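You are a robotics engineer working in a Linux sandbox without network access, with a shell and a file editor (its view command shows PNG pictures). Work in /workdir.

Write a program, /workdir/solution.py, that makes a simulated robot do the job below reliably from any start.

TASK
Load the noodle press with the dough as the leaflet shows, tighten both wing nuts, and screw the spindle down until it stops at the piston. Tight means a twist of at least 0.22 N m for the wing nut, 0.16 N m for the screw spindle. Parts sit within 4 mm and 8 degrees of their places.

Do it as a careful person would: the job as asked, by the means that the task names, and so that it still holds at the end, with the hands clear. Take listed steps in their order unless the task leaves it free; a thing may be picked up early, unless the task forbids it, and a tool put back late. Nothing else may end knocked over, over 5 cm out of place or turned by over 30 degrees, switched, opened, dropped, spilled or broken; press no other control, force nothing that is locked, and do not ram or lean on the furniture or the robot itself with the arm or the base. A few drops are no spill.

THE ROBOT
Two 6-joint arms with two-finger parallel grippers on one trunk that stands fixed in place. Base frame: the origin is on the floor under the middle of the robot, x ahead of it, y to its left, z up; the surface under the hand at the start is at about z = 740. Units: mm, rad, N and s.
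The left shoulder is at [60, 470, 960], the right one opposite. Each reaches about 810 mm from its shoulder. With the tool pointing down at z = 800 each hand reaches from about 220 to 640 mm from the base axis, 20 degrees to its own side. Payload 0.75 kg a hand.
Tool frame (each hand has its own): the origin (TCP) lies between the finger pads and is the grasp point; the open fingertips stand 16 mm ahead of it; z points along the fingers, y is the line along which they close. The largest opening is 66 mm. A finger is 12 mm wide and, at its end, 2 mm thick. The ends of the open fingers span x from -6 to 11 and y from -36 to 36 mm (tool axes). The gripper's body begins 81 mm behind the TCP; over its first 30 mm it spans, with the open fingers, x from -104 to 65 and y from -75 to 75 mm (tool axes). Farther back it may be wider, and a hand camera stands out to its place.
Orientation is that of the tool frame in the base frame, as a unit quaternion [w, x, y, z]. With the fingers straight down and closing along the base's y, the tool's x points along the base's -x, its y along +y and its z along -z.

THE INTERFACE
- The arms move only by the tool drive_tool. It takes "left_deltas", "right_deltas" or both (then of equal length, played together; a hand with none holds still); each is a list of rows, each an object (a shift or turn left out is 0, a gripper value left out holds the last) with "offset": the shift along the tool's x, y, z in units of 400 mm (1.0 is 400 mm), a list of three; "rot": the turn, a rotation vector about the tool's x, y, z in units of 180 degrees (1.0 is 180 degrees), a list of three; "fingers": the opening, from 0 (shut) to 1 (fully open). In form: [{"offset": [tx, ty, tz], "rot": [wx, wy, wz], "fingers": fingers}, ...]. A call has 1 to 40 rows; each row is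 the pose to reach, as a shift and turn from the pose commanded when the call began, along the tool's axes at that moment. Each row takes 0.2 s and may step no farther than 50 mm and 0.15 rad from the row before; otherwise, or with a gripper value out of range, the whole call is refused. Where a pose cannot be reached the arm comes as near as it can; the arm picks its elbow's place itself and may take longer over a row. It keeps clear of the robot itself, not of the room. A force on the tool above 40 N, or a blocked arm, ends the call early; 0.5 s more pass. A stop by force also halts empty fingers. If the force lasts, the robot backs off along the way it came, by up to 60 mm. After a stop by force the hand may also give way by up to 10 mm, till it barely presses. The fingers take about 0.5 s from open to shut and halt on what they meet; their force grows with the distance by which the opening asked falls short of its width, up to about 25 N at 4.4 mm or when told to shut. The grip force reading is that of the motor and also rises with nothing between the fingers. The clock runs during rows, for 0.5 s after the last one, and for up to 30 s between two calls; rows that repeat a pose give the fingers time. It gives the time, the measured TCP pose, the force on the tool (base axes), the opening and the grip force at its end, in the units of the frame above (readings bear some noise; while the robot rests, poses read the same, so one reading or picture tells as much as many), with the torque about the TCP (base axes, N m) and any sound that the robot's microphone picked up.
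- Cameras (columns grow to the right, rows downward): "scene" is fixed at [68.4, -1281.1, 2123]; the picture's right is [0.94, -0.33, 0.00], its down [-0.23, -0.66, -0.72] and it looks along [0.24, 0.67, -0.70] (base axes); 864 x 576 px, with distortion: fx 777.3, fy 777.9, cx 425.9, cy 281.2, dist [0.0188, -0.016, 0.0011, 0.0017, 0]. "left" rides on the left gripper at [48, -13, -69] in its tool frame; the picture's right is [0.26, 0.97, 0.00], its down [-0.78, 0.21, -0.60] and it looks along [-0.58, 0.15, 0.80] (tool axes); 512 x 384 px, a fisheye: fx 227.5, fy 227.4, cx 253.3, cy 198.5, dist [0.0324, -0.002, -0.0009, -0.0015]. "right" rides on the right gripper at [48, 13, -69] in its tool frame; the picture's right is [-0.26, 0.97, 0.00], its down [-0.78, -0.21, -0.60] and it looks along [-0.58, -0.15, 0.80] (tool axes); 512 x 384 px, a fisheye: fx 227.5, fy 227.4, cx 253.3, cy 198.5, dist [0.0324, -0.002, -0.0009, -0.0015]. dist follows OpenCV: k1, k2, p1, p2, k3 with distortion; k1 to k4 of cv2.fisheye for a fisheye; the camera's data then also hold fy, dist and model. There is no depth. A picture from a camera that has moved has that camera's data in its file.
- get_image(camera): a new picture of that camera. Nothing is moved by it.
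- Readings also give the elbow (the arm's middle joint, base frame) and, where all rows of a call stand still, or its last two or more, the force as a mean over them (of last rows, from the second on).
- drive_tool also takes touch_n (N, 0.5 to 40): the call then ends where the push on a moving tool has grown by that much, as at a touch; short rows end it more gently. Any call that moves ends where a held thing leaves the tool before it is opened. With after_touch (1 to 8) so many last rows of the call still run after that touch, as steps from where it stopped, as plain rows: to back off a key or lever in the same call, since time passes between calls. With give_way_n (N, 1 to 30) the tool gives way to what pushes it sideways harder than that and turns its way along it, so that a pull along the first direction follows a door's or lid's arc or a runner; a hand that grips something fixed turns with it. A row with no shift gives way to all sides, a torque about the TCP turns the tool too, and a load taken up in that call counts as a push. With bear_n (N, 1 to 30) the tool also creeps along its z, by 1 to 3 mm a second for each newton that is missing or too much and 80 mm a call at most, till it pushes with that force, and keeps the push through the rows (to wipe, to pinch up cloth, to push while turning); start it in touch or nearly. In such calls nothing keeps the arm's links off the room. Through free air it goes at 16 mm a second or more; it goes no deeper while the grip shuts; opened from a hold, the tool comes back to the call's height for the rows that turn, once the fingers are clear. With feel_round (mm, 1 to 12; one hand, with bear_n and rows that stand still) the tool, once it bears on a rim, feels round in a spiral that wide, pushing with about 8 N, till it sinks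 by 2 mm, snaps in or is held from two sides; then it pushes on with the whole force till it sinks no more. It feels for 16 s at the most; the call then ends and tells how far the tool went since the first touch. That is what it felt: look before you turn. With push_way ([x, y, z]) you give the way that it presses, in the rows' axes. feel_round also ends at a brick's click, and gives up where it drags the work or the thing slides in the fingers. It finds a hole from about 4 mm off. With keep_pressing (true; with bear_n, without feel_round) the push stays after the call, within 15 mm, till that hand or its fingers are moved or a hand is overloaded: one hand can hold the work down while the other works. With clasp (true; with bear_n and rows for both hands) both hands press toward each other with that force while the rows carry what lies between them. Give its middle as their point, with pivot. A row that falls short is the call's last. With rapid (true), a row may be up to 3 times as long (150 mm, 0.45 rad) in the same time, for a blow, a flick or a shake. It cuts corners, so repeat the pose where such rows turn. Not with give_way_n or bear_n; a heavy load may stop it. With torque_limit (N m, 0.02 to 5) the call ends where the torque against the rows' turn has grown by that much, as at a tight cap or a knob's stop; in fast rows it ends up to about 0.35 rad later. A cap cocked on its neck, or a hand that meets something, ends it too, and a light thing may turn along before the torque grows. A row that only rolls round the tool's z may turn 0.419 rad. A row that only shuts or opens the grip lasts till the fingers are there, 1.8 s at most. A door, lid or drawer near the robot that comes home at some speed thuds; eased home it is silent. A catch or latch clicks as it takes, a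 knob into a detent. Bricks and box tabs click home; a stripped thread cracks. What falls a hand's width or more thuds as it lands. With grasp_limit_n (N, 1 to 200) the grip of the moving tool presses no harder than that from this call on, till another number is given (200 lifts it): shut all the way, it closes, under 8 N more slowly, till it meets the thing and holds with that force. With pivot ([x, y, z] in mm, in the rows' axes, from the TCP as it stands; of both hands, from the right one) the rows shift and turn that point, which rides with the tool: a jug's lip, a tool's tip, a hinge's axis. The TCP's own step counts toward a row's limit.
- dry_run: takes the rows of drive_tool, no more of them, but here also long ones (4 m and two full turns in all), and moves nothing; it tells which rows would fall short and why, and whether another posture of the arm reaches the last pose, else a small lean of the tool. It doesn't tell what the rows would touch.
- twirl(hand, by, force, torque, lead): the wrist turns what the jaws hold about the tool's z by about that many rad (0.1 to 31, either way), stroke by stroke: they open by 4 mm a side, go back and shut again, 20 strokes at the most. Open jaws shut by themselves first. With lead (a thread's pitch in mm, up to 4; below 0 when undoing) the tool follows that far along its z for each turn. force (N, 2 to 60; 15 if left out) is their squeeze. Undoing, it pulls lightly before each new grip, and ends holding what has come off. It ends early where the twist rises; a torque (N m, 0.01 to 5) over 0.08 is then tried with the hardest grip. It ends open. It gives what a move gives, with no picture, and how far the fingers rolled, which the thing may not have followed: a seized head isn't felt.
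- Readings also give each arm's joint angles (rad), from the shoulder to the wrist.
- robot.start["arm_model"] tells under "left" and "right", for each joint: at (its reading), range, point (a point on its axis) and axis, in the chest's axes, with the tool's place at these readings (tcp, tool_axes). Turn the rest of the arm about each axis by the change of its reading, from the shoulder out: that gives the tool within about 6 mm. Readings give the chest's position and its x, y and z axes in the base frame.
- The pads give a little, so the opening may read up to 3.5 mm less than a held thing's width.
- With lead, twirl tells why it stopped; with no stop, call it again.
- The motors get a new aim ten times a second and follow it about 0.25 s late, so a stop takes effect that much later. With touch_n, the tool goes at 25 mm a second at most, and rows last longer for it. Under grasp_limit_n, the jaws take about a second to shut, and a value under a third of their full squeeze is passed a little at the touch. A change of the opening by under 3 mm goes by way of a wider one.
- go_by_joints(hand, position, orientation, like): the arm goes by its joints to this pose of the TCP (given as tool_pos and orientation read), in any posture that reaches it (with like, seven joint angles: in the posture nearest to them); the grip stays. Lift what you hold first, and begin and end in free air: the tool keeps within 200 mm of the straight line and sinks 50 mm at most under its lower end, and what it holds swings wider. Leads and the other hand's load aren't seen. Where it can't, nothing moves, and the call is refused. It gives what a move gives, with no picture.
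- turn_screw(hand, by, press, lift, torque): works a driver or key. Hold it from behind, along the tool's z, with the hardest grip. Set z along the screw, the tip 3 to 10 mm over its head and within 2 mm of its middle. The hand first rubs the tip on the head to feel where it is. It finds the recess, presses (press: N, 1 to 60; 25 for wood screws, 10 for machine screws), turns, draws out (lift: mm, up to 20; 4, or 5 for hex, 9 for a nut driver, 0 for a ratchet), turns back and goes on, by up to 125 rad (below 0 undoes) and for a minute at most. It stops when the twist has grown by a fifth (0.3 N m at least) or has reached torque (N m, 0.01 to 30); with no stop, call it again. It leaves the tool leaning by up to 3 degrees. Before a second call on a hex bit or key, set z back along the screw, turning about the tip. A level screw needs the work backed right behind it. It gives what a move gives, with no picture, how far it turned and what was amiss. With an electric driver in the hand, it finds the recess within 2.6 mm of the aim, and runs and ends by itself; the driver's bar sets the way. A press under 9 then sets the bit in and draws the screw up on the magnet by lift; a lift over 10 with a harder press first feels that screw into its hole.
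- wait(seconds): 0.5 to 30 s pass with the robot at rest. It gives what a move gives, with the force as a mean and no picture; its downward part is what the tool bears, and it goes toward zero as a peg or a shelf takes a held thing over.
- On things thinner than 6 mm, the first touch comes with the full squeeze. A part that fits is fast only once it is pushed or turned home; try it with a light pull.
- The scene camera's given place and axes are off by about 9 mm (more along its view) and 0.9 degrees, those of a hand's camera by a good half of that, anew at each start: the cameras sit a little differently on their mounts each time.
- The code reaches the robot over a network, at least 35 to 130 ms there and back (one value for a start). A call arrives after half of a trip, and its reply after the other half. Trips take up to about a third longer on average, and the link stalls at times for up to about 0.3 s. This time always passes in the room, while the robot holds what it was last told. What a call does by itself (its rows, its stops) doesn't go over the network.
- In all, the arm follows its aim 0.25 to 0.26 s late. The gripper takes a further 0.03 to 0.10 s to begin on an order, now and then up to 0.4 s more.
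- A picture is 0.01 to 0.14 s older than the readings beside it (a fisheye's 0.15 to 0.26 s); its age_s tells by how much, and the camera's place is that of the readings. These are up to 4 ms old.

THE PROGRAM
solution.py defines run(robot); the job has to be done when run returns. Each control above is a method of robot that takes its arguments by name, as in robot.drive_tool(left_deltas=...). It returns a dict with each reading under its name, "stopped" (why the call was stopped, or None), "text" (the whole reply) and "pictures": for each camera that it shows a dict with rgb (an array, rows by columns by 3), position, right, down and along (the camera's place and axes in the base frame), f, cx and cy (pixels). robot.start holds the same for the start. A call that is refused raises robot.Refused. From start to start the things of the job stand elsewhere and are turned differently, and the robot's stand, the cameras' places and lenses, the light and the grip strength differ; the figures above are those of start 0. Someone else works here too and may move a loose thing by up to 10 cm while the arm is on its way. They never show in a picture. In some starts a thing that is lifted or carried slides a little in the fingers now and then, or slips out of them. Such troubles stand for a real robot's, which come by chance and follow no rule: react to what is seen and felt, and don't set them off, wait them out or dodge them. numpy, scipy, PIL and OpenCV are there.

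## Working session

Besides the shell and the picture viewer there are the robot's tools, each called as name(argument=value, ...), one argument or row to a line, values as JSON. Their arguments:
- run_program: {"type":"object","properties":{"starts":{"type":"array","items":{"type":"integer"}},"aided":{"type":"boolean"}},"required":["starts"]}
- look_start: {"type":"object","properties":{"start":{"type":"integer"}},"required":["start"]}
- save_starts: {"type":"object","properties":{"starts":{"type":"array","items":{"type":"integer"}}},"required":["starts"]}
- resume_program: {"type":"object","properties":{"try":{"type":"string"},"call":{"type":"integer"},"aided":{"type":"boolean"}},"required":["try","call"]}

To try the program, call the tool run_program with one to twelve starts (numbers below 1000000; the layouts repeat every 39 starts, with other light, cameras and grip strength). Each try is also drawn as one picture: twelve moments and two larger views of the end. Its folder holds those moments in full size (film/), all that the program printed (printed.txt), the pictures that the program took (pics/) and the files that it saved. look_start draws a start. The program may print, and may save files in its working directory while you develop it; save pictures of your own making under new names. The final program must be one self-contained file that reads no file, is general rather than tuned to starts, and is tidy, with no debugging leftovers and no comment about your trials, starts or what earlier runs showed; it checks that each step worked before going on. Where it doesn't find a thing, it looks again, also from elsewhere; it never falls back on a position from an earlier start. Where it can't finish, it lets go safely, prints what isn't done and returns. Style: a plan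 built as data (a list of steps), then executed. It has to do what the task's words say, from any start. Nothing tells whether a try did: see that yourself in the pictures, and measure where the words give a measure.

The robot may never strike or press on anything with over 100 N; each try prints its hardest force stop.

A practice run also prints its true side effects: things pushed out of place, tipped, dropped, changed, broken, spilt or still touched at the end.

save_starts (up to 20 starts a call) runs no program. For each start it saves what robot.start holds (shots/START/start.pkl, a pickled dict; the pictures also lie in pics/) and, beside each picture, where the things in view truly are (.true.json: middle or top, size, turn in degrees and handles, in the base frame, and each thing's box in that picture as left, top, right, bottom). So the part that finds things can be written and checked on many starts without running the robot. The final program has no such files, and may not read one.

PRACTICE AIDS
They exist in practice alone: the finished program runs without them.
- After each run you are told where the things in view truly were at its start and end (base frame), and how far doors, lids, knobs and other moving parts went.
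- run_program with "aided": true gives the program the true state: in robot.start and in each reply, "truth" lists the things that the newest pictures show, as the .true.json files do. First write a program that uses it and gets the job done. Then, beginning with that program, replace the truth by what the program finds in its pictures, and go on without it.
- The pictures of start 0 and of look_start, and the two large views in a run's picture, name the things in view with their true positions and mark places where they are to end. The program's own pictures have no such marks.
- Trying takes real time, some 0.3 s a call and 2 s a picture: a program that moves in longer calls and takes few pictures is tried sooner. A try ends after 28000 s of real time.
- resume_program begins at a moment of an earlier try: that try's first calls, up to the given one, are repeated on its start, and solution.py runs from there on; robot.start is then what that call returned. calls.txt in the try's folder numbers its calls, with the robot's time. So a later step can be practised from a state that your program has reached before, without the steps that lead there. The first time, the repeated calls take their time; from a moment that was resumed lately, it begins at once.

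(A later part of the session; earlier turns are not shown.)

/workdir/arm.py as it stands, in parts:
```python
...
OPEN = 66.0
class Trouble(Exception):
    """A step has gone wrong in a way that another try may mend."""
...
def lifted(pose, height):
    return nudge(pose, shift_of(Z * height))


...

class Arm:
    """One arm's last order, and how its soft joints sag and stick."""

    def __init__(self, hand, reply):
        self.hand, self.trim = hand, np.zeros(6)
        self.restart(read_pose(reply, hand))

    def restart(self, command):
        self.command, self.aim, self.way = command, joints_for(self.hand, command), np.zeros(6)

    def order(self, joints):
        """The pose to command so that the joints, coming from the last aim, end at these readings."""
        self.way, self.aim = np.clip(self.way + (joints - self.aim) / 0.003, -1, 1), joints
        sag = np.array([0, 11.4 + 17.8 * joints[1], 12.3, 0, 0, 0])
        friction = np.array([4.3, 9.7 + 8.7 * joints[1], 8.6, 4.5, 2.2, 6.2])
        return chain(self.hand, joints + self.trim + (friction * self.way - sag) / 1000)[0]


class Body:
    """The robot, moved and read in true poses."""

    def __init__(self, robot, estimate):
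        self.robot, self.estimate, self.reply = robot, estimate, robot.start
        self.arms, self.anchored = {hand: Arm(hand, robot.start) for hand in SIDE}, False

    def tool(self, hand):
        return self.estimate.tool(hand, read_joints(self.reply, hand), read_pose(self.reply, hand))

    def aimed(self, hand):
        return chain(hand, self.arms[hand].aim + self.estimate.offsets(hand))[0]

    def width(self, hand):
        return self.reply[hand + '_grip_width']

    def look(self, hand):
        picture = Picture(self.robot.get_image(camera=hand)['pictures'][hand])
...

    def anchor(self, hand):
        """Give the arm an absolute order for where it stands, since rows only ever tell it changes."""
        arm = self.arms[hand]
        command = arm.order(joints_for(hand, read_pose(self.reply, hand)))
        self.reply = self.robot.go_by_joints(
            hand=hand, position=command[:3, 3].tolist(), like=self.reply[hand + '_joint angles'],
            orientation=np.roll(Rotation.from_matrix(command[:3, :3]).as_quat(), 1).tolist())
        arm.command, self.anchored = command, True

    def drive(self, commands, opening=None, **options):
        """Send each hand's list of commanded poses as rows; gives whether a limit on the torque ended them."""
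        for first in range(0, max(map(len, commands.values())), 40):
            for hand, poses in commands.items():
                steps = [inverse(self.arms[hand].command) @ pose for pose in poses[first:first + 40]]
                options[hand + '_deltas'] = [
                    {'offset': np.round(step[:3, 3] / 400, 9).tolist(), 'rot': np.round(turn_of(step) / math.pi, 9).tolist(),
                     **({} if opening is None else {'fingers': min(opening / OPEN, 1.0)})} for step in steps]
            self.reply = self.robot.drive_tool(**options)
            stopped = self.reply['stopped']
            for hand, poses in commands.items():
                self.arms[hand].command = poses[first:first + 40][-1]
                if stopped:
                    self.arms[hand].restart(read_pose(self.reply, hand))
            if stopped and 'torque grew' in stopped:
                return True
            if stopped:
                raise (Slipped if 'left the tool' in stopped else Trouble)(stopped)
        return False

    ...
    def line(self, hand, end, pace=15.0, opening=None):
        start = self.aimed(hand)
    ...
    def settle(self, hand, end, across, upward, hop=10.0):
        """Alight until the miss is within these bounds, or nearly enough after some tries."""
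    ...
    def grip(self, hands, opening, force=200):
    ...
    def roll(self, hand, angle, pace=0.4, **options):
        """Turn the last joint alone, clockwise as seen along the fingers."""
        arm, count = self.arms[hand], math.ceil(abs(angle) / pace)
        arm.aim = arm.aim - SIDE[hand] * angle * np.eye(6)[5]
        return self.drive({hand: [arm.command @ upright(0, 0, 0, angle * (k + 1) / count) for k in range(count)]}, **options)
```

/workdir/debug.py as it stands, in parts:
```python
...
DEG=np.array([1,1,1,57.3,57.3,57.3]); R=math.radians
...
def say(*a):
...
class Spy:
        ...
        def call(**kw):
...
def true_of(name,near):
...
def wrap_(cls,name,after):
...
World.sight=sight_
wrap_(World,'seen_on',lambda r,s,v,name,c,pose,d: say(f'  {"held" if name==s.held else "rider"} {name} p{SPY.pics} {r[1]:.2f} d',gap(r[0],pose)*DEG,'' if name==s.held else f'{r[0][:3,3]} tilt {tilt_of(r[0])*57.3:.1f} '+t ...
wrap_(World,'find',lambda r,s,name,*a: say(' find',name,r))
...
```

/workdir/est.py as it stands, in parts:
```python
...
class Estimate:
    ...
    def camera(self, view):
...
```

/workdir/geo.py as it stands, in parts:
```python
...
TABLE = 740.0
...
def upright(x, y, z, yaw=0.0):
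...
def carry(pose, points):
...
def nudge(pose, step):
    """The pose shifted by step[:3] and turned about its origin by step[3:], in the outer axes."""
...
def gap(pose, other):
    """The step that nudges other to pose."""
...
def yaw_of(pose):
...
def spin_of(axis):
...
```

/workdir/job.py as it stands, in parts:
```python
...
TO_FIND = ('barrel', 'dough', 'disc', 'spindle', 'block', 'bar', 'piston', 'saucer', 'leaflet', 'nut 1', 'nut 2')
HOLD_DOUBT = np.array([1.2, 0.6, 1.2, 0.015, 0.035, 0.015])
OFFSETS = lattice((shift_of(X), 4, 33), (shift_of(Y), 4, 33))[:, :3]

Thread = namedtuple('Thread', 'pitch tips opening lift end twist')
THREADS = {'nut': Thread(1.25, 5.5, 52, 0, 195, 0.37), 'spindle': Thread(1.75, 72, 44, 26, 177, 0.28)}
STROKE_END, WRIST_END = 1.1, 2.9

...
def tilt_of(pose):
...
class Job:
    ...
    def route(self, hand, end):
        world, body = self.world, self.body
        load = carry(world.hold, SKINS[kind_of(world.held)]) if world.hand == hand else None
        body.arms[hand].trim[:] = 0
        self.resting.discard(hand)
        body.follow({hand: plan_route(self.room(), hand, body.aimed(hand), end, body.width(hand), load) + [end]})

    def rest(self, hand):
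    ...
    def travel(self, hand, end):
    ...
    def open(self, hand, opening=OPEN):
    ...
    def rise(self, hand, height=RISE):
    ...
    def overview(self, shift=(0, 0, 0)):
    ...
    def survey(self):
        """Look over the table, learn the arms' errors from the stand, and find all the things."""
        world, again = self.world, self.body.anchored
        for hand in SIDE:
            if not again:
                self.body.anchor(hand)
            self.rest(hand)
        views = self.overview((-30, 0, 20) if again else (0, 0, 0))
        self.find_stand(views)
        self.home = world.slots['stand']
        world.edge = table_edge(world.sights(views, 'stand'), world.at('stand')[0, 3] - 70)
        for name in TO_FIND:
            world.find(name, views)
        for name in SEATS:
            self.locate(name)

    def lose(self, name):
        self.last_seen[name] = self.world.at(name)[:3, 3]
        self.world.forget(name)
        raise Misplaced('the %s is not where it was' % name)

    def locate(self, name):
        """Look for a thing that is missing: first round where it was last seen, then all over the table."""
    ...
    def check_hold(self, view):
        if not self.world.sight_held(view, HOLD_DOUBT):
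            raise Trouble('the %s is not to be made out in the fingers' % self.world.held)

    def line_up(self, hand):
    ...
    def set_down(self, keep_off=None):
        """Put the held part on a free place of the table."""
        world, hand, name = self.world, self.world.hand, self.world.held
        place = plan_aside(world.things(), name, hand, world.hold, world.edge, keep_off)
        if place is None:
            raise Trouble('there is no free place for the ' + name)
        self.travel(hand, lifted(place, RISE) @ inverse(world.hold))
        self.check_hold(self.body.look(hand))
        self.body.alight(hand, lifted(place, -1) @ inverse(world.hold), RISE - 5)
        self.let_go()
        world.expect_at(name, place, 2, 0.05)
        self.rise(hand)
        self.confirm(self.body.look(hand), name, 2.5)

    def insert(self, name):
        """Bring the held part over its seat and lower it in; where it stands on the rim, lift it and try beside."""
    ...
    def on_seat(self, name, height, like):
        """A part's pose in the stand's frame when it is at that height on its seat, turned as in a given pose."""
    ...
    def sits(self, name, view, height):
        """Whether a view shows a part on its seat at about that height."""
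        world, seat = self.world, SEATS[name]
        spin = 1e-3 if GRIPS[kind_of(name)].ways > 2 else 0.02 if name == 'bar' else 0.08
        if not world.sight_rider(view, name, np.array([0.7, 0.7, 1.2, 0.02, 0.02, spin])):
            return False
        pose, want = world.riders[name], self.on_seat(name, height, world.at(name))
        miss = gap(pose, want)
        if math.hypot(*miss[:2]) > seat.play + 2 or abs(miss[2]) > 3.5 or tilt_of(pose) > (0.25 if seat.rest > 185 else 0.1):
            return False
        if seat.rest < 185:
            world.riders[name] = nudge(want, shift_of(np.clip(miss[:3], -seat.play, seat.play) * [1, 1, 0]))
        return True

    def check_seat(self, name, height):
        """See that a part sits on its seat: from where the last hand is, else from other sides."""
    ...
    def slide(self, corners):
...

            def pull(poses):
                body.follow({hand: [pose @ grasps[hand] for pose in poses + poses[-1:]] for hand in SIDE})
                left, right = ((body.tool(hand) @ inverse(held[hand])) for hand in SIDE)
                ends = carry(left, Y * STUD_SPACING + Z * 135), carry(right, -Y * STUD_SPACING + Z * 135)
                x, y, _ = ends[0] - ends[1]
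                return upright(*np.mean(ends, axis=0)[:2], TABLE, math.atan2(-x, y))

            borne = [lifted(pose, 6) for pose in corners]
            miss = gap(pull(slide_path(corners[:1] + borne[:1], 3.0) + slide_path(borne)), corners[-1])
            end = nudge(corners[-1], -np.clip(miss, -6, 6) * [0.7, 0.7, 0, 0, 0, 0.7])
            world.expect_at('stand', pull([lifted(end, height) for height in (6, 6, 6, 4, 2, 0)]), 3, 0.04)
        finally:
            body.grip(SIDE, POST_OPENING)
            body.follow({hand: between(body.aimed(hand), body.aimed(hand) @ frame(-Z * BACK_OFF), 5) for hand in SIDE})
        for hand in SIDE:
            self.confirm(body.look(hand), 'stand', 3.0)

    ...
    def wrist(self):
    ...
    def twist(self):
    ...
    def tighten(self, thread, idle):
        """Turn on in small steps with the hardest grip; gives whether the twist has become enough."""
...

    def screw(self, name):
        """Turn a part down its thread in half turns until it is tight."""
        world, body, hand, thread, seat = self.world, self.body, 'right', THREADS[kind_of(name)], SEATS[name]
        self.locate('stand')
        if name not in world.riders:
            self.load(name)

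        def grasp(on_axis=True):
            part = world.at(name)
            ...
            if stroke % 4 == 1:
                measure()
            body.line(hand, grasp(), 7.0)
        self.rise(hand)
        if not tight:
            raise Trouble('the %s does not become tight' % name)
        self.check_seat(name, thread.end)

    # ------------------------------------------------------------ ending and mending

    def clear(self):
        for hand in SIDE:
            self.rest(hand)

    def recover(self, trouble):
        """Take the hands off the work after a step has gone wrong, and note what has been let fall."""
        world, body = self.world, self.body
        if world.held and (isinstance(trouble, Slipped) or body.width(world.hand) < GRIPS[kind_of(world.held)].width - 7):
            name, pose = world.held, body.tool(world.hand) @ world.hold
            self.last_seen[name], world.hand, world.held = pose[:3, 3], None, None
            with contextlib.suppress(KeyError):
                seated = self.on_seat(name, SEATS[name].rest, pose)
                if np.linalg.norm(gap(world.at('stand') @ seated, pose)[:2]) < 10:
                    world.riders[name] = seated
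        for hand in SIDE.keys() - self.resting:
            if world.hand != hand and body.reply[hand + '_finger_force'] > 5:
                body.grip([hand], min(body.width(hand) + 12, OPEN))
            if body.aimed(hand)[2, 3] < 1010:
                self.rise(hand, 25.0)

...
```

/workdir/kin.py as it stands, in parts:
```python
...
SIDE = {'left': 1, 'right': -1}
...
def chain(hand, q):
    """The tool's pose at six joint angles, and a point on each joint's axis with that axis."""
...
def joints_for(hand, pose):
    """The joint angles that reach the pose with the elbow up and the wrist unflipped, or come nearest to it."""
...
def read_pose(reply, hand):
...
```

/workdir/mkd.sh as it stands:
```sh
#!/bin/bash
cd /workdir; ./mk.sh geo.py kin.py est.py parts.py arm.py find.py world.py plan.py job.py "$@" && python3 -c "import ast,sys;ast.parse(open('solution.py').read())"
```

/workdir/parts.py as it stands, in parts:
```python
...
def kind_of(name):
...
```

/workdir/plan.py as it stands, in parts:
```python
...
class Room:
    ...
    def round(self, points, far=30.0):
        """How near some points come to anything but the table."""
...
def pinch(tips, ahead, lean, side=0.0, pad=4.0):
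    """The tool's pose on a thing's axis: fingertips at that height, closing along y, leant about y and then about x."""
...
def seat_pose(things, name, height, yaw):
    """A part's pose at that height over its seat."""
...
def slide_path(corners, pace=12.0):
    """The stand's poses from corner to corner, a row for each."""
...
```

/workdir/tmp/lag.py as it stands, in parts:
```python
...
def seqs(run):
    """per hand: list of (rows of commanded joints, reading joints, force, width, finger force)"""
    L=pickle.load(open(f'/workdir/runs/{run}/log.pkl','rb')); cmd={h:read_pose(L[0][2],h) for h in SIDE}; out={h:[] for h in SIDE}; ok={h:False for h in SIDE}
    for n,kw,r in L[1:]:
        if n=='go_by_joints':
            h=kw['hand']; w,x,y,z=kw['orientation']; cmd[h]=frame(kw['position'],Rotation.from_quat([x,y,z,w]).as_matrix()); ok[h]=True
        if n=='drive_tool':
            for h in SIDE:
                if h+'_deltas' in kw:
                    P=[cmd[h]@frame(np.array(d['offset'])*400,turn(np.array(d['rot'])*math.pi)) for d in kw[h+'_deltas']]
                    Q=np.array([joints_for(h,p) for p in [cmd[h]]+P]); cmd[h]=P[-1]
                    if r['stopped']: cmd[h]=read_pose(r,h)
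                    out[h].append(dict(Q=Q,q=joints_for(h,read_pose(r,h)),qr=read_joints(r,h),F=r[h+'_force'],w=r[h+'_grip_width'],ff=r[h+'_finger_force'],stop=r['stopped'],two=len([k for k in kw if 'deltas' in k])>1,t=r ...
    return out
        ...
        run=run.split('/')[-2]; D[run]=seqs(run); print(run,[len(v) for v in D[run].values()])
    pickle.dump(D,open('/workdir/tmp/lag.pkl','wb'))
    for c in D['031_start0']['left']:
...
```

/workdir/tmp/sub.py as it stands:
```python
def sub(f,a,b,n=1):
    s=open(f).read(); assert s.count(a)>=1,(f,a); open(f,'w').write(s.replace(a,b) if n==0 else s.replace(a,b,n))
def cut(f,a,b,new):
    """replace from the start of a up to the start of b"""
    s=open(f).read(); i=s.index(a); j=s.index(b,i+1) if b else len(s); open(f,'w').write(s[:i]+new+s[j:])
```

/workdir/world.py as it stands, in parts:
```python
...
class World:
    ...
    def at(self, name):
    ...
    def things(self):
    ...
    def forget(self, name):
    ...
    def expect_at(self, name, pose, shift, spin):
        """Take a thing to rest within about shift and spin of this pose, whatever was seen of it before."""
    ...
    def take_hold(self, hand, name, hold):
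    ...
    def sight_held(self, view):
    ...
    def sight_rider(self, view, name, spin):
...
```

```bash
cd /workdir && cat > tmp/lagfit.py <<'E'
import sys; sys.path.insert(0,'/workdir/tmp')
from lag import *
from scipy.optimize import least_squares
runs=[r.split('/')[-2] for p in sys.argv[1:] for r in sorted(glob.glob(f'/workdir/runs/{p}_*/log.pkl'))]
def lev(h,q):
    T,P,A=chain(h,q); g=lambda p:np.einsum('ij,ij->i',np.cross(p-P,-Z),A)/300
    return np.array([g(P[2])*(np.arange(6)<2),g(P[3])*(np.arange(6)<3),g(carry(T,[-15,0,-105]))])
D=[]
for run in runs:
    for h,cs in seqs(run).items():
        prev=None; bad=False
        for c in cs:
            bad=(bad or c['stop']) and not c.get('anchored')
            Q=c['Q']; ok=prev is not None and not bad and not c['two'] and len(Q)>4 and np.abs(Q[-1]-Q[0])[:5].max()+np.ptp(Q[:,1])>.004 and c['F'][2]<5 and Q[-1][4]>.45
            if ok: D.append(dict(run=run,h=h,q0=prev['q'],Q=Q[-9:],q=c['q'],L=lev(h,c['q']),long=len(Q)>9,w=c['w'],ff=c['ff'],al=len(Q) in(8,12) and np.abs(Q[-1]-Q[-2]).max()<1e-6))
            prev=c
print(len(D))
n=len(D); Qs=np.array([np.vstack([np.repeat(d['Q'][:1],9-len(d['Q']),0),d['Q']]) for d in D]); q0=np.array([d['Q'][0] if d['long'] else d['q0'] for d in D]); q=np.array([d['q'] for d in D]); Ls=np.array([d['L'] for d in D]); al=np.array([d['al'] for d in D])
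def play(j,s,f):
    x=q0[:,j].copy()
    for k in range(1,9): x=np.clip(x,Qs[:,k,j]+(s-f)/1e3,Qs[:,k,j]+(s+f)/1e3)
    return (x-q[:,j])*1e3
def model(p,j):
    g=Ls[:,:,j]@np.array([p[4],p[5],1.0]); return p[0]+p[1]*g,p[2]+p[3]*np.abs(g)
R0,R1=[],[]
for j in range(6):
    s0=[0*q[:,1],11.4+17.8*q[:,1],12.3,0,0,0][j]; f0=[4.3,9.7+8.7*q[:,1],8.6,4.5,2.2,6.2][j]; r0=play(j,s0,f0)
    o=least_squares(lambda p:np.r_[play(j,*model(p,j)),(p[4:]-[1,1])*2,p[[0,1,3]]*.05],[0,5,5,1,1,1],loss='soft_l1',f_scale=2); r=play(j,*model(o.x,j)); R0.append(r0); R1.append(r)
    print(j,np.round(o.x,2).tolist(),'mad old %.1f new %.1f'%(np.median(abs(r0))*1.48,np.median(abs(r))*1.48),'alights: old %.1f %.1f new %.1f %.1f'%(r0[al].mean(),r0[al].std(),r[al].mean(),r[al].std()))
for R in (R0,R1):
    R=np.array(R).T/1e3; e=np.array([gap(chain(d['h'],d['q']+r)[0],chain(d['h'],d['q'])[0])[:3] for d,r in zip(D,R)]); print('tcp rms',np.sqrt((e[al]**2).mean(0)),np.sqrt((e**2).mean(0)))
for run in runs: m=np.array([d['run']==run for d in D]); print(run,[(R[m&np.array([d['h']==h for d in D])].mean(0)*1e3) for h in SIDE])
E
python3 tmp/lagfit.py 031 032
```

```text
514
0 [0.14, 0.0, 4.62, 0.0, 1.0, 1.0] mad old 1.4 new 1.4 alights: old -0.1 1.9 new -0.1 1.9
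1 [1.11, 10.91, 3.34, 5.32, 0.88, -0.21] mad old 3.6 new 3.2 alights: old -1.1 3.8 new -0.2 3.6
2 [0.91, 8.25, 3.7, 2.79, 1.0, 0.25] mad old 5.6 new 4.6 alights: old 0.3 5.5 new -0.5 5.1
3 [0.09, 31.73, 0.73, 12.31, 1.0, 1.0] mad old 3.7 new 2.5 alights: old -0.6 3.7 new -0.1 2.9
4 [0.0, 14.05, 0.95, 6.63, 1.0, 1.0] mad old 4.3 new 4.2 alights: old 0.6 4.4 new 0.1 4.3
5 [-0.04, -12.98, 5.23, 28.62, 1.0, 1.0] mad old 3.5 new 3.4 alights: old -0.4 3.7 new -0.2 3.5
tcp rms [1.1 1.  2.9] [1.1 0.9 2.5]
tcp rms [0.9 0.9 2.6] [0.8 0.8 2.3]
031_start0 [array([ 0.3, -1. , -0.4,  0.3,  0. , -0.4]), array([ 0.1,  1.1, -0.7, -0.5,  2.1,  0.9])]
031_start35 [array([-0.1, -0.1, -1.1,  0.9,  0.3, -1.7]), array([ 0.1,  1. , -1.1, -0.7,  2.2,  1.6])]
031_start8 [array([ 0.3, -0.9,  1.1, -0.7, -0.6,  0.2]), array([-0.1, -1.2,  3.1, -0.1, -1.1, -0.6])]
032_start0 [array([-0.1, -0.5,  0.1,  1. , -0.1, -0.8]), array([-0.1,  0.7,  0.5,  0.6, -0.5, -1. ])]
032_start21 [array([-0.7,  0.5, -0.7, -0.7,  0.2, -0.8]), array([-0.7, -1. ,  0.9,  0.7, -0.7, -0.5])]
032_start35 [array([ 0.2,  0.2,  0.1, -0.1, -0.1,  0.8]), array([ 0.2, -0.3, -1.4, -0.7,  0.5,  0.7])]
032_start8 [array([ 0.5, -0.1,  0.1, -0.4,  0.2,  1.2]), array([ 0.1,  1.1, -0.8, -0.3,  0.7,  0.7])]
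```

```bash
cd /workdir && cat >> tmp/lagfit.py <<'E'
R1=np.array(R1).T
for j in (1,2,4):
    v=(Qs[:,-2,j]-Qs[:,-3,j])*1e3; tot=(Qs[:,-1,j]-Qs[:,-6,j])*1e3; m=al
    print('joint',j)
    for lo,hi in ((-99,-20),(-20,-12),(-12,-8),(-8,-5),(-5,-2),(-2,2),(2,5),(5,8),(8,12),(12,20),(20,99)):
        k=m&(v>=lo)&(v<hi)
        if k.sum()>3: print('  v',lo,hi,k.sum(),'pred-actual %.1f sd %.1f'%(R1[k,j].mean(),R1[k,j].std()))
print(np.corrcoef(R1[al].T).round(2)*10)
for d,r in list(zip(D,R1))[::1]:
    if d['al'] and d['run']=='032_start8' and d['h']=='right': print(np.diff(d['Q'][-8:,1])*1e3,np.diff(d['Q'][-8:,2])*1e3,((d['q']-d['Q'][-1])*1e3)[[1,2,4]],r[[1,2,4]])
E
python3 tmp/lagfit.py 031 032 | tail -n +17
```

```text
joint 1
  v -8 -5 8 pred-actual 3.1 sd 4.3
  v -5 -2 4 pred-actual 4.2 sd 2.9
  v -2 2 21 pred-actual -2.8 sd 5.0
  v 2 5 60 pred-actual -0.6 sd 2.8
  v 5 8 42 pred-actual -0.6 sd 3.0
  v 8 12 25 pred-actual 0.8 sd 2.3
  v 12 20 5 pred-actual 2.9 sd 2.2
joint 2
  v -20 -12 4 pred-actual -3.9 sd 5.2
  v -12 -8 19 pred-actual 1.4 sd 5.2
  v -8 -5 6 pred-actual 3.4 sd 6.4
  v -5 -2 7 pred-actual 0.4 sd 2.8
  v -2 2 44 pred-actual -0.8 sd 2.7
  v 2 5 21 pred-actual -1.8 sd 4.0
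  v 5 8 25 pred-actual -2.8 sd 5.8
  v 8 12 31 pred-actual 0.1 sd 6.0
  v 12 20 8 pred-actual 4.3 sd 4.1
joint 4
  v -12 -8 63 pred-actual 0.2 sd 4.3
  v -8 -5 43 pred-actual 0.0 sd 4.9
  v -5 -2 33 pred-actual -0.3 sd 2.9
  v 20 99 18 pred-actual 0.6 sd 4.9
[[10.  -0.8  0.5 -1.  -0.   1.5]
 [-0.8 10.  -0.9 -0.9  2.5 -0.3]
 [ 0.5 -0.9 10.   0.4 -7.3  0.7]
 [-1.  -0.9  0.4 10.  -0.1 -5. ]
 [-0.   2.5 -7.3 -0.1 10.   0.4]
 [ 1.5 -0.3  0.7 -5.   0.4 10. ]]
[18.5 16.6 11.3 11.4  7.7  3.8  0. ] [-25.1 -16.  -24.3 -24.6 -16.6  -8.3   0. ] [ 7.6 18.7 -4.5] [-0.5  0.1  3.9]
[ 9.2  9.5  9.8 10.2 10.5 10.9  0. ] [ -9.7 -10.4 -11.2 -12.  -12.7 -13.5   0. ] [ 7.  20.7 -4.3] [ 3.2 -3.4  4.2]
[8.5 8.6 8.6 8.7 8.8 8.9 0. ] [ 2.8  2.2  1.7  1.1  0.5 -0.1  0. ] [6.3 3.4 2. ] [ 1.4 -1.1 -0.2]
[-52.3   0.   34.3   6.5   5.9   5.9   0. ] [ 2.   0.   0.6  0.4  0.1 -0.1  0. ] [ 6.1  6.1 -3.5] [ 1.6 -3.9  5.3]
[-6.8  0.   2.6  3.   3.5  3.9  0. ] [30.4  0.   7.6  7.5  7.3  7.2  0. ] [30.  16.9 -5.9] [ -7.5 -12.6   7.6]
[-3.1  0.   6.9  7.8  8.7  9.6  0. ] [13.9  0.  17.4 10.3 10.   9.8  0. ] [13.6  9.7 -2.3] [-5.1 -5.5  4.1]
[6.6 6.7 6.8 6.9 7.  7.1 0. ] [ 3.2  2.5  1.8  1.1  0.5 -0.2  0. ] [11.7  7.3  6.6] [-1.7 -3.9 -5.5]
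[34.7  0.  -9.5 -8.4 -7.4 -6.4  0. ] [-62.1   0.   28.3  10.8  10.5  10.2   0. ] [35.8 -5.6  8.8] [ 3.7  9.7 -7.4]
[32.5  0.  -9.5 -8.4 -7.4 -6.4  0. ] [-54.    0.   28.3  10.8  10.5  10.2   0. ] [36.3  5.   1.6] [ 3.2 -0.8 -0.2]
[38.5  0.  -8.9 -7.9 -6.9 -5.9  0. ] [-55.9   0.   28.1  10.6  10.3  10.    0. ] [27.8 -5.7  9. ] [11.7  9.9 -7.5]
[30.4  0.  -8.9 -7.9 -6.9 -5.9  0. ] [-56.2   0.   28.1  10.6  10.3  10.    0. ] [33.  -1.7  4.1] [ 6.5  5.8 -2.7]
[27.4  0.  -8.9 -7.9 -6.9 -5.9  0. ] [-59.7   0.   28.1  10.6  10.3  10.    0. ] [35.7 -4.5  5.8] [ 3.8  8.6 -4.4]
[27.1  0.  -8.9 -7.9 -6.9 -5.9  0. ] [-58.    0.   28.1  10.6  10.3  10.    0. ] [40.3 -2.2  6.6] [-0.9  6.3 -5.2]
[26.   0.  -8.9 -7.9 -6.9 -5.9  0. ] [-59.7   0.   28.1  10.6  10.3  10.    0. ] [40.6 -1.5  4.2] [-1.   5.6 -2.7]
[27.7  0.  -8.9 -7.9 -6.9 -5.9  0. ] [-59.8   0.   28.1  10.6  10.3  10.    0. ] [41.8 -4.2  7.4] [-2.2  8.3 -6. ]
```

```bash
cd /workdir && sed -i 's/(p\[4:\]-\[1,1\])\*2,p\[\[0,1,3\]\]\*.05\]/(p[4:]-[.8,0])*200,p[0]*100,p[[1,3]]*.05]/' tmp/lagfit.py && python3 tmp/lagfit.py 031 032 | head -9
python3 - <<'E'
import sys; sys.path.insert(0,'tmp')
from sub import *
cut('arm.py','class Arm:','class Body','''class Arm:
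    """One arm's last order, and how its soft joints sag under its weight and stick, in mrad."""

    SAG = np.array([0, 10.7, 9.7, 31.7, 14.0, -13.0])
    FRICTION, FRICTION_BY_LOAD = np.array([4.6, 3.4, 3.8, 0.8, 1.0, 5.2]), np.array([0, 4.9, 3.1, 12.3, 6.6, 28.0])

    def __init__(self, hand, reply):
        self.hand, self.trim, self.adrift = hand, np.zeros(6), True
        self.command = read_pose(reply, hand)
        self.aim, self.way = joints_for(hand, self.command), np.zeros(6)

    def order(self, joints):
        """The pose to command so that the joints, coming from the last aim, end at these readings."""
        self.way, self.aim = np.clip(self.way + (joints - self.aim) / 0.003, -1, 1), joints
        tool, points, axes = chain(self.hand, joints)
        load = np.sum(np.cross(Z, carry(tool, (-15, 0, -105)) - points) * axes, axis=1) / 300
        load[1] += 0.8 * np.cross(Z, points[2] - points[1]) @ axes[1] / 300
        lag = (self.FRICTION + self.FRICTION_BY_LOAD * np.abs(load)) * self.way - self.SAG * load
        return chain(self.hand, joints + self.trim + lag / 1000)[0]

    def halt(self, before, after):
        """Guess the command that a stop leaves: the arm stays as far from it as it was before the call."""
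        self.aim, self.adrift = joints_for(self.hand, after), True
        self.command = chain(self.hand, self.aim + joints_for(self.hand, self.command) - joints_for(self.hand, before))[0]


''')
sub('arm.py',"        self.arms, self.anchored = {hand: Arm(hand, robot.start) for hand in SIDE}, False\n","        self.arms = {hand: Arm(hand, robot.start) for hand in SIDE}\n")
sub('arm.py',"        arm.command, self.anchored = command, True\n","        arm.command, arm.adrift = command, False\n")
sub('arm.py',"""            self.reply = self.robot.drive_tool(**options)
            stopped = self.reply['stopped']
            for hand, poses in commands.items():
                self.arms[hand].command = poses[first:first + 40][-1]
                if stopped:
                    self.arms[hand].restart(read_pose(self.reply, hand))
""","""            before, self.reply = self.reply, self.robot.drive_tool(**options)
            stopped = self.reply['stopped']
            for hand, poses in commands.items():
                if stopped:
                    self.arms[hand].halt(read_pose(before, hand), read_pose(self.reply, hand))
                else:
                    self.arms[hand].command = poses[first:first + 40][-1]
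""")
sub('job.py',"""        body.arms[hand].trim[:] = 0
""","""        body.arms[hand].trim[:] = 0
        if body.arms[hand].adrift:
            body.anchor(hand)
""")
sub('job.py',"""        world, again = self.world, self.body.anchored
        for hand in SIDE:
            if not again:
                self.body.anchor(hand)
            self.rest(hand)
        views = self.overview((-30, 0, 20) if again else (0, 0, 0))
""","""        world, again = self.world, bool(self.resting)
        self.clear()
        views = self.overview((-30, 0, 20) if again else (0, 0, 0))
""")
sub('job.py',"HOLD_DOUBT = np.array([1.2, 0.6, 1.2, 0.015, 0.035, 0.015])\n","")
sub('job.py',"sight_held(view, HOLD_DOUBT)","sight_held(view)")
sub('job.py',"""        world.forget(name)
        world.hand, world.held, world.hold = hand, name, hold
""","""        world.take_hold(hand, name, hold)
""")
sub('job.py',"        self.check_hold(self.body.look(hand))\n        self.body.alight","        world.sight_held(self.body.look(hand))\n        self.body.alight")
sub('job.py',"""0.02 if name == 'bar' else 0.08
        if not world.sight_rider(view, name, np.array([0.7, 0.7, 1.2, 0.02, 0.02, spin])):""","""0.005 if name == 'bar' else 0.08
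        if not world.sight_rider(view, name, spin):""")
cut('job.py',"            borne = [lifted","        finally:","""            borne, lead = [lifted(pose, 6) for pose in corners], np.zeros(6)
            pose = pull(slide_path(corners[:1] + borne[:1], 3.0) + slide_path(borne))
            for _ in range(3):
                miss = gap(pose, corners[-1])
                if math.hypot(*miss[:2]) < 2.5 and abs(miss[5]) < 0.025:
                    break
                lead = np.clip(lead - miss * [0.7, 0.7, 0, 0, 0, 1.2], -MOST_LEAD, MOST_LEAD)
                pose = pull([nudge(borne[-1], lead)] * 2)
            world.expect_at('stand', pull([lifted(nudge(corners[-1], lead), height) for height in (4, 2, 0)]), 3, 0.04)
""")
sub('job.py',"OFFSETS = lattice","MOST_LEAD = np.array([7, 7, 0, 0, 0, 0.16])\nOFFSETS = lattice")
cut('job.py',"Thread = namedtuple","STROKE_END","""Thread = namedtuple('Thread', 'pitch tips leeway opening lift end twist')
THREADS = {'nut': Thread(1.25, 198.7, 2.3, 52, 0, 195, 0.37), 'spindle': Thread(1.75, 253, 4.0, 44, 28, 177, 0.28)}
""")
cut('job.py',"    def screw(self","    # ------------------------------------------------------------ ending",'''    def screw_grasp(self, name):
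        """The right hand's pose on the hub of a part on its thread, a half turn before the end of a stroke."""
        x, y, _ = seat_pose(self.world.things(), name, 0, 0)[:3, 3]
        hub = upright(x, y, TABLE + THREADS[kind_of(name)].tips, yaw_of(self.world.at(name)))
        poses = [hub @ upright(0, 0, 0, half) @ pinch(0, 0, 0, pad=0.5) for half in (0, math.pi)]
        return min(poses, key=lambda pose: abs(joints_for('right', pose)[5] - STROKE_END + 0.75 * math.pi))

    def stroke(self, name, idles):
        """Grip a part's hub and turn it to the end of a stroke, or till it is tight; gives whether it is."""
        world, body, thread = self.world, self.body, THREADS[kind_of(name)]
        miss = gap(body.tool('right'), self.screw_grasp(name))
        if math.hypot(*miss[:2]) > 1.7 or abs(miss[2]) > thread.leeway:
            body.settle('right', self.screw_grasp(name), 1.2, 0.7 * thread.leeway, max(miss[2] - 4, 10))
        body.grip(['right'], 0, 15)
        if not 13 < body.width('right') < 22:
            raise Trouble('the fingers have missed the ' + name)
        start, before, tight = self.wrist(), world.at(name), False
        if body.roll('right', STROKE_END - start, torque_limit=0.12):
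            tight = self.tighten(thread, np.median(idles))
        else:
            idles.append(self.twist())
        turned = self.wrist() - start
        height = before[2, 3] - TABLE - thread.pitch * turned / (2 * math.pi)
        world.riders[name] = self.on_seat(name, height, nudge(before, spin_of(-turned * Z)))
        body.grip(['right'], thread.opening)
        return tight

    def screw(self, name):
        """Turn a part down its thread in half turns until it is tight."""
        world, body, hand, thread, idles = self.world, self.body, 'right', THREADS[kind_of(name)], [0.1]
        self.locate('stand')
        if name not in world.riders:
            self.load(name)
        self.travel(hand, lifted(self.screw_grasp(name), 35))
        self.open(hand, thread.opening)
        for count in range(26):
            if count < 2 or count % 3 == 1:
                if not world.sight_rider(self.line_up(hand), name, 0.08):
                    self.lose(name)
            body.roll(hand, joints_for(hand, self.screw_grasp(name))[5] - joints_for(hand, body.aimed(hand))[5])
            if self.stroke(name, idles):
                self.rise(hand)
                return self.check_seat(name, thread.end)
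            if thread.lift or gap(body.tool(hand), self.screw_grasp(name))[2] < -thread.leeway:
                self.rise(hand, max(thread.lift, 10))
            body.roll(hand, joints_for(hand, self.screw_grasp(name))[5] - joints_for(hand, body.aimed(hand))[5])
        raise Trouble('the %s does not become tight' % name)

''')
E
```

```text
514
0 [0.0, 0.0, 4.62, 0.0, 0.8, 0.0] mad old 1.4 new 1.4 alights: old -0.1 1.9 new -0.1 1.9
1 [-0.0, 9.98, 2.88, 4.79, 0.8, -0.0] mad old 3.6 new 3.2 alights: old -1.1 3.8 new -0.2 3.5
2 [0.0, 11.11, 3.41, 3.71, 0.8, 0.0] mad old 5.6 new 4.5 alights: old 0.3 5.5 new -0.4 5.0
3 [0.0, 31.75, 0.71, 12.32, 0.8, 0.0] mad old 3.7 new 2.5 alights: old -0.6 3.7 new -0.2 2.9
4 [0.0, 14.06, 0.96, 6.64, 0.8, 0.0] mad old 4.3 new 4.2 alights: old 0.6 4.4 new 0.1 4.3
5 [-0.0, -12.97, 5.22, 27.83, 0.8, 0.0] mad old 3.5 new 3.4 alights: old -0.4 3.7 new -0.2 3.5
tcp rms [1.1 1.  2.9] [1.1 0.9 2.5]
tcp rms [0.9 0.9 2.5] [0.8 0.8 2.3]
```

```bash
cd /workdir && python3 - <<'E'
import sys; sys.path.insert(0,'tmp')
from sub import *
sub('arm.py',"[0, 10.7, 9.7, 31.7, 14.0, -13.0]","[0, 10.0, 11.1, 31.7, 14.0, -13.0]")
sub('arm.py',"np.array([4.6, 3.4, 3.8, 0.8, 1.0, 5.2]), np.array([0, 4.9, 3.1, 12.3, 6.6, 28.0])","np.array([4.6, 2.9, 3.4, 0.7, 1.0, 5.2]), np.array([0, 4.8, 3.7, 12.3, 6.6, 28.0])")
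sub('job.py',"Thread(1.75, 253, 4.0, 44, 28, 177, 0.28)","Thread(1.75, 254, 4.0, 44, 33, 177, 0.28)")
cut('job.py',"    def screw_grasp(self","    # ------------------------------------------------------------ ending",'''    def screw_grasp(self, name, leaning=False):
        """The right hand's pose on the hub of a part, upright on its thread or leaning as seen, to begin a stroke."""
        part, tips = self.world.at(name), TABLE + THREADS[kind_of(name)].tips
        x, y, _ = carry(part, Z * (tips + 8 - part[2, 3])) if leaning else seat_pose(self.world.things(), name, 0, 0)[:3, 3]
        poses = [upright(x, y, tips, yaw_of(part) + half) @ pinch(0, 0, 0, pad=0.5) for half in (0, math.pi)]
        return min(poses, key=lambda pose: abs(joints_for('right', pose)[5] - STROKE_END + 0.75 * math.pi))

    def stroke(self, name, idles):
        """Grip a part's hub and turn it to the end of a stroke, or till it is tight; gives whether it is."""
        world, body, thread, first = self.world, self.body, THREADS[kind_of(name)], len(idles) == 1
        grasp = self.screw_grasp(name, first)
        miss = gap(body.tool('right'), grasp)
        if math.hypot(*miss[:2]) > 1.7 or abs(miss[2]) > thread.leeway or abs(miss[5]) > 0.25:
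            body.settle('right', grasp, 1.2, 0.7 * thread.leeway, max(miss[2] - 4, 10))
        body.grip(['right'], 0, 15)
        if not 13 < body.width('right') < 22:
            raise Trouble('the fingers have missed the ' + name)
        if np.linalg.norm(gap(grasp, self.screw_grasp(name))[:2]) > 1.5:
            body.line('right', self.screw_grasp(name))
        start, before, tight = self.wrist(), world.at(name), False
        if body.roll('right', STROKE_END - start, torque_limit=0.12):
            tight = self.tighten(thread, np.median(idles))
        else:
            idles.append(self.twist())
        turned = self.wrist() - start
        height = before[2, 3] - TABLE - thread.pitch * turned / (2 * math.pi)
        world.riders[name] = self.on_seat(name, height, nudge(before, spin_of(-turned * Z)))
        body.grip(['right'], thread.opening)
        return tight

    def screw(self, name):
        """Turn a part down its thread in half turns until it is tight."""
        world, body, hand, thread, idles = self.world, self.body, 'right', THREADS[kind_of(name)], [0.1]
        self.locate('stand')
        if name not in world.riders:
            self.load(name)
        self.travel(hand, lifted(self.screw_grasp(name), 35))
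        self.open(hand, thread.opening)
        for count in range(26):
            if (count == 0 or count % 3 == 1) and not world.sight_rider(self.line_up(hand), name, 0.08):
                self.lose(name)
            if self.stroke(name, idles):
                self.rise(hand)
                return self.check_seat(name, thread.end)
            if thread.lift or gap(body.tool(hand), self.screw_grasp(name))[2] < -thread.leeway:
                self.rise(hand, max(thread.lift, 10))
            body.roll(hand, joints_for(hand, self.screw_grasp(name))[5] - joints_for(hand, body.aimed(hand))[5])
        raise Trouble('the %s does not become tight' % name)

''')
sub('arm.py',"arm, count = self.arms[hand], math.ceil(abs(angle) / pace)","arm, count = self.arms[hand], int(abs(angle) / pace) + 1")
sub('job.py',"""            if world.hand != hand and body.reply[hand + '_finger_force'] > 5:
                body.grip([hand], min(body.width(hand) + 12, OPEN))
""","""            if world.hand != hand and (body.reply[hand + '_finger_force'] > 5 or body.width(hand) < 25):
                body.grip([hand], min(max(body.width(hand) + 12, 34), OPEN))
""")
sub('tmp/lag.py',"ok[h]=True","ok[h]=True")
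sub('tmp/lag.py',"t=r['time']))","t=r['time'],anchored=ok[h])); ok[h]=False")
sub('debug.py',"lambda r,s,v,name,c,pose,d: say(f'  {\"held\" if name==s.held else \"rider\"} {name} p{SPY.pics} {r[1]:.2f} d',gap(r[0],pose)*DEG,'' if name==s.held else f'{r[0][:3,3]} tilt {tilt_of(r[0])*57.3:.1f} '+true_of(name,s.at(name)[:3,3])))",
 """lambda r,*a: SHARES.append(round(r[1],2)))
SHARES=[]
def found_(r,s,v,name,c,pose,d):
    P=r[0]; w=s.estimate.camera(v)@c@(pose if P is None else P)
    say(f'  {"held" if name==s.held else "rider"} {name} p{SPY.pics}',*SHARES,*(['NONE'] if P is None else ['MOVED'*r[1]+' d',gap(P,pose)*DEG,'' if name==s.held else P[:3,3]]),f'tilt {tilt_of(w)*57.3:.1f}',true_of(name,w[:3,3])); SHARES.clear()
wrap_(World,'find_on',found_)""")
E
grep -n "SHARES" debug.py | cut -c1-120; ./mkd.sh debug.py
```

```text
44:wrap_(World,'seen_on',lambda r,*a: SHARES.append(round(r[1],2)))
45:SHARES=[]
48:    say(f'  {"held" if name==s.held else "rider"} {name} p{SPY.pics}',*SHARES,*(['NONE'] if P is None else ['MOVED'*r
```

run_program(
  starts=[0,8,21,35],
  aided=true,
)

```text
start 0: the simulator could not run this start; take another

start 8: the simulator could not run this start; take another

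start 21: the simulator could not run this start; take another

start 35: the simulator could not run this start; take another
```

```bash
cd /workdir; ls -la runs | tail -8; ls runs/033* 2>/dev/null; df -h /workdir /tmp | cat; wc solution.py; cd /tmp && python3 -c "
import sys; sys.path.insert(0,'/workdir'); import time; t=time.time(); import solution; print('imports fine', time.time()-t)"
```

```text
drwxr-xr-x  4 agent agent 4096 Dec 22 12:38 032_start0
drwxr-xr-x  4 agent agent 4096 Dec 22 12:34 032_start21
drwxr-xr-x  4 agent agent 4096 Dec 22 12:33 032_start35
drwxr-xr-x  4 agent agent 4096 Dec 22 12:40 032_start8
drwxr-xr-x  4 agent agent 4096 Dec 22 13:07 033_start0
drwxr-xr-x  4 agent agent 4096 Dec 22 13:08 033_start21
drwxr-xr-x  4 agent agent 4096 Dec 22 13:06 033_start35
drwxr-xr-x  4 agent agent 4096 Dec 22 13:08 033_start8
runs/033_start0:
ck0.pkl
ck1.pkl
ck10.pkl
ck11.pkl
ck12.pkl
ck13.pkl
ck2.pkl
ck3.pkl
ck4.pkl
ck5.pkl
ck6.pkl
ck7.pkl
ck8.pkl
ck9.pkl
pics
printed.txt
solution.py
trace.txt

runs/033_start21:
ck0.pkl
ck1.pkl
ck10.pkl
ck11.pkl
ck12.pkl
ck13.pkl
ck14.pkl
ck15.pkl
ck2.pkl
ck3.pkl
ck4.pkl
ck5.pkl
ck6.pkl
ck7.pkl
ck8.pkl
ck9.pkl
log.pkl
pics
printed.txt
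solution.py
trace.txt

runs/033_start35:
ck0.pkl
ck1.pkl
ck10.pkl
ck11.pkl
ck12.pkl
ck2.pkl
ck3.pkl
ck4.pkl
ck5.pkl
ck6.pkl
ck7.pkl
ck8.pkl
ck9.pkl
pics
printed.txt
solution.py
trace.txt

runs/033_start8:
ck0.pkl
ck1.pkl
ck10.pkl
ck11.pkl
ck12.pkl
ck13.pkl
ck2.pkl
ck3.pkl
ck4.pkl
ck5.pkl
ck6.pkl
ck7.pkl
ck8.pkl
ck9.pkl
pics
printed.txt
solution.py
trace.txt
Filesystem      Size  Used Avail Use% Mounted on
/dev/vda        252G  2.7G   79G   4% /
/dev/vda        252G  2.7G   79G   4% /
 1989 11750 97978 solution.py
imports fine 1.0026419162750244
```

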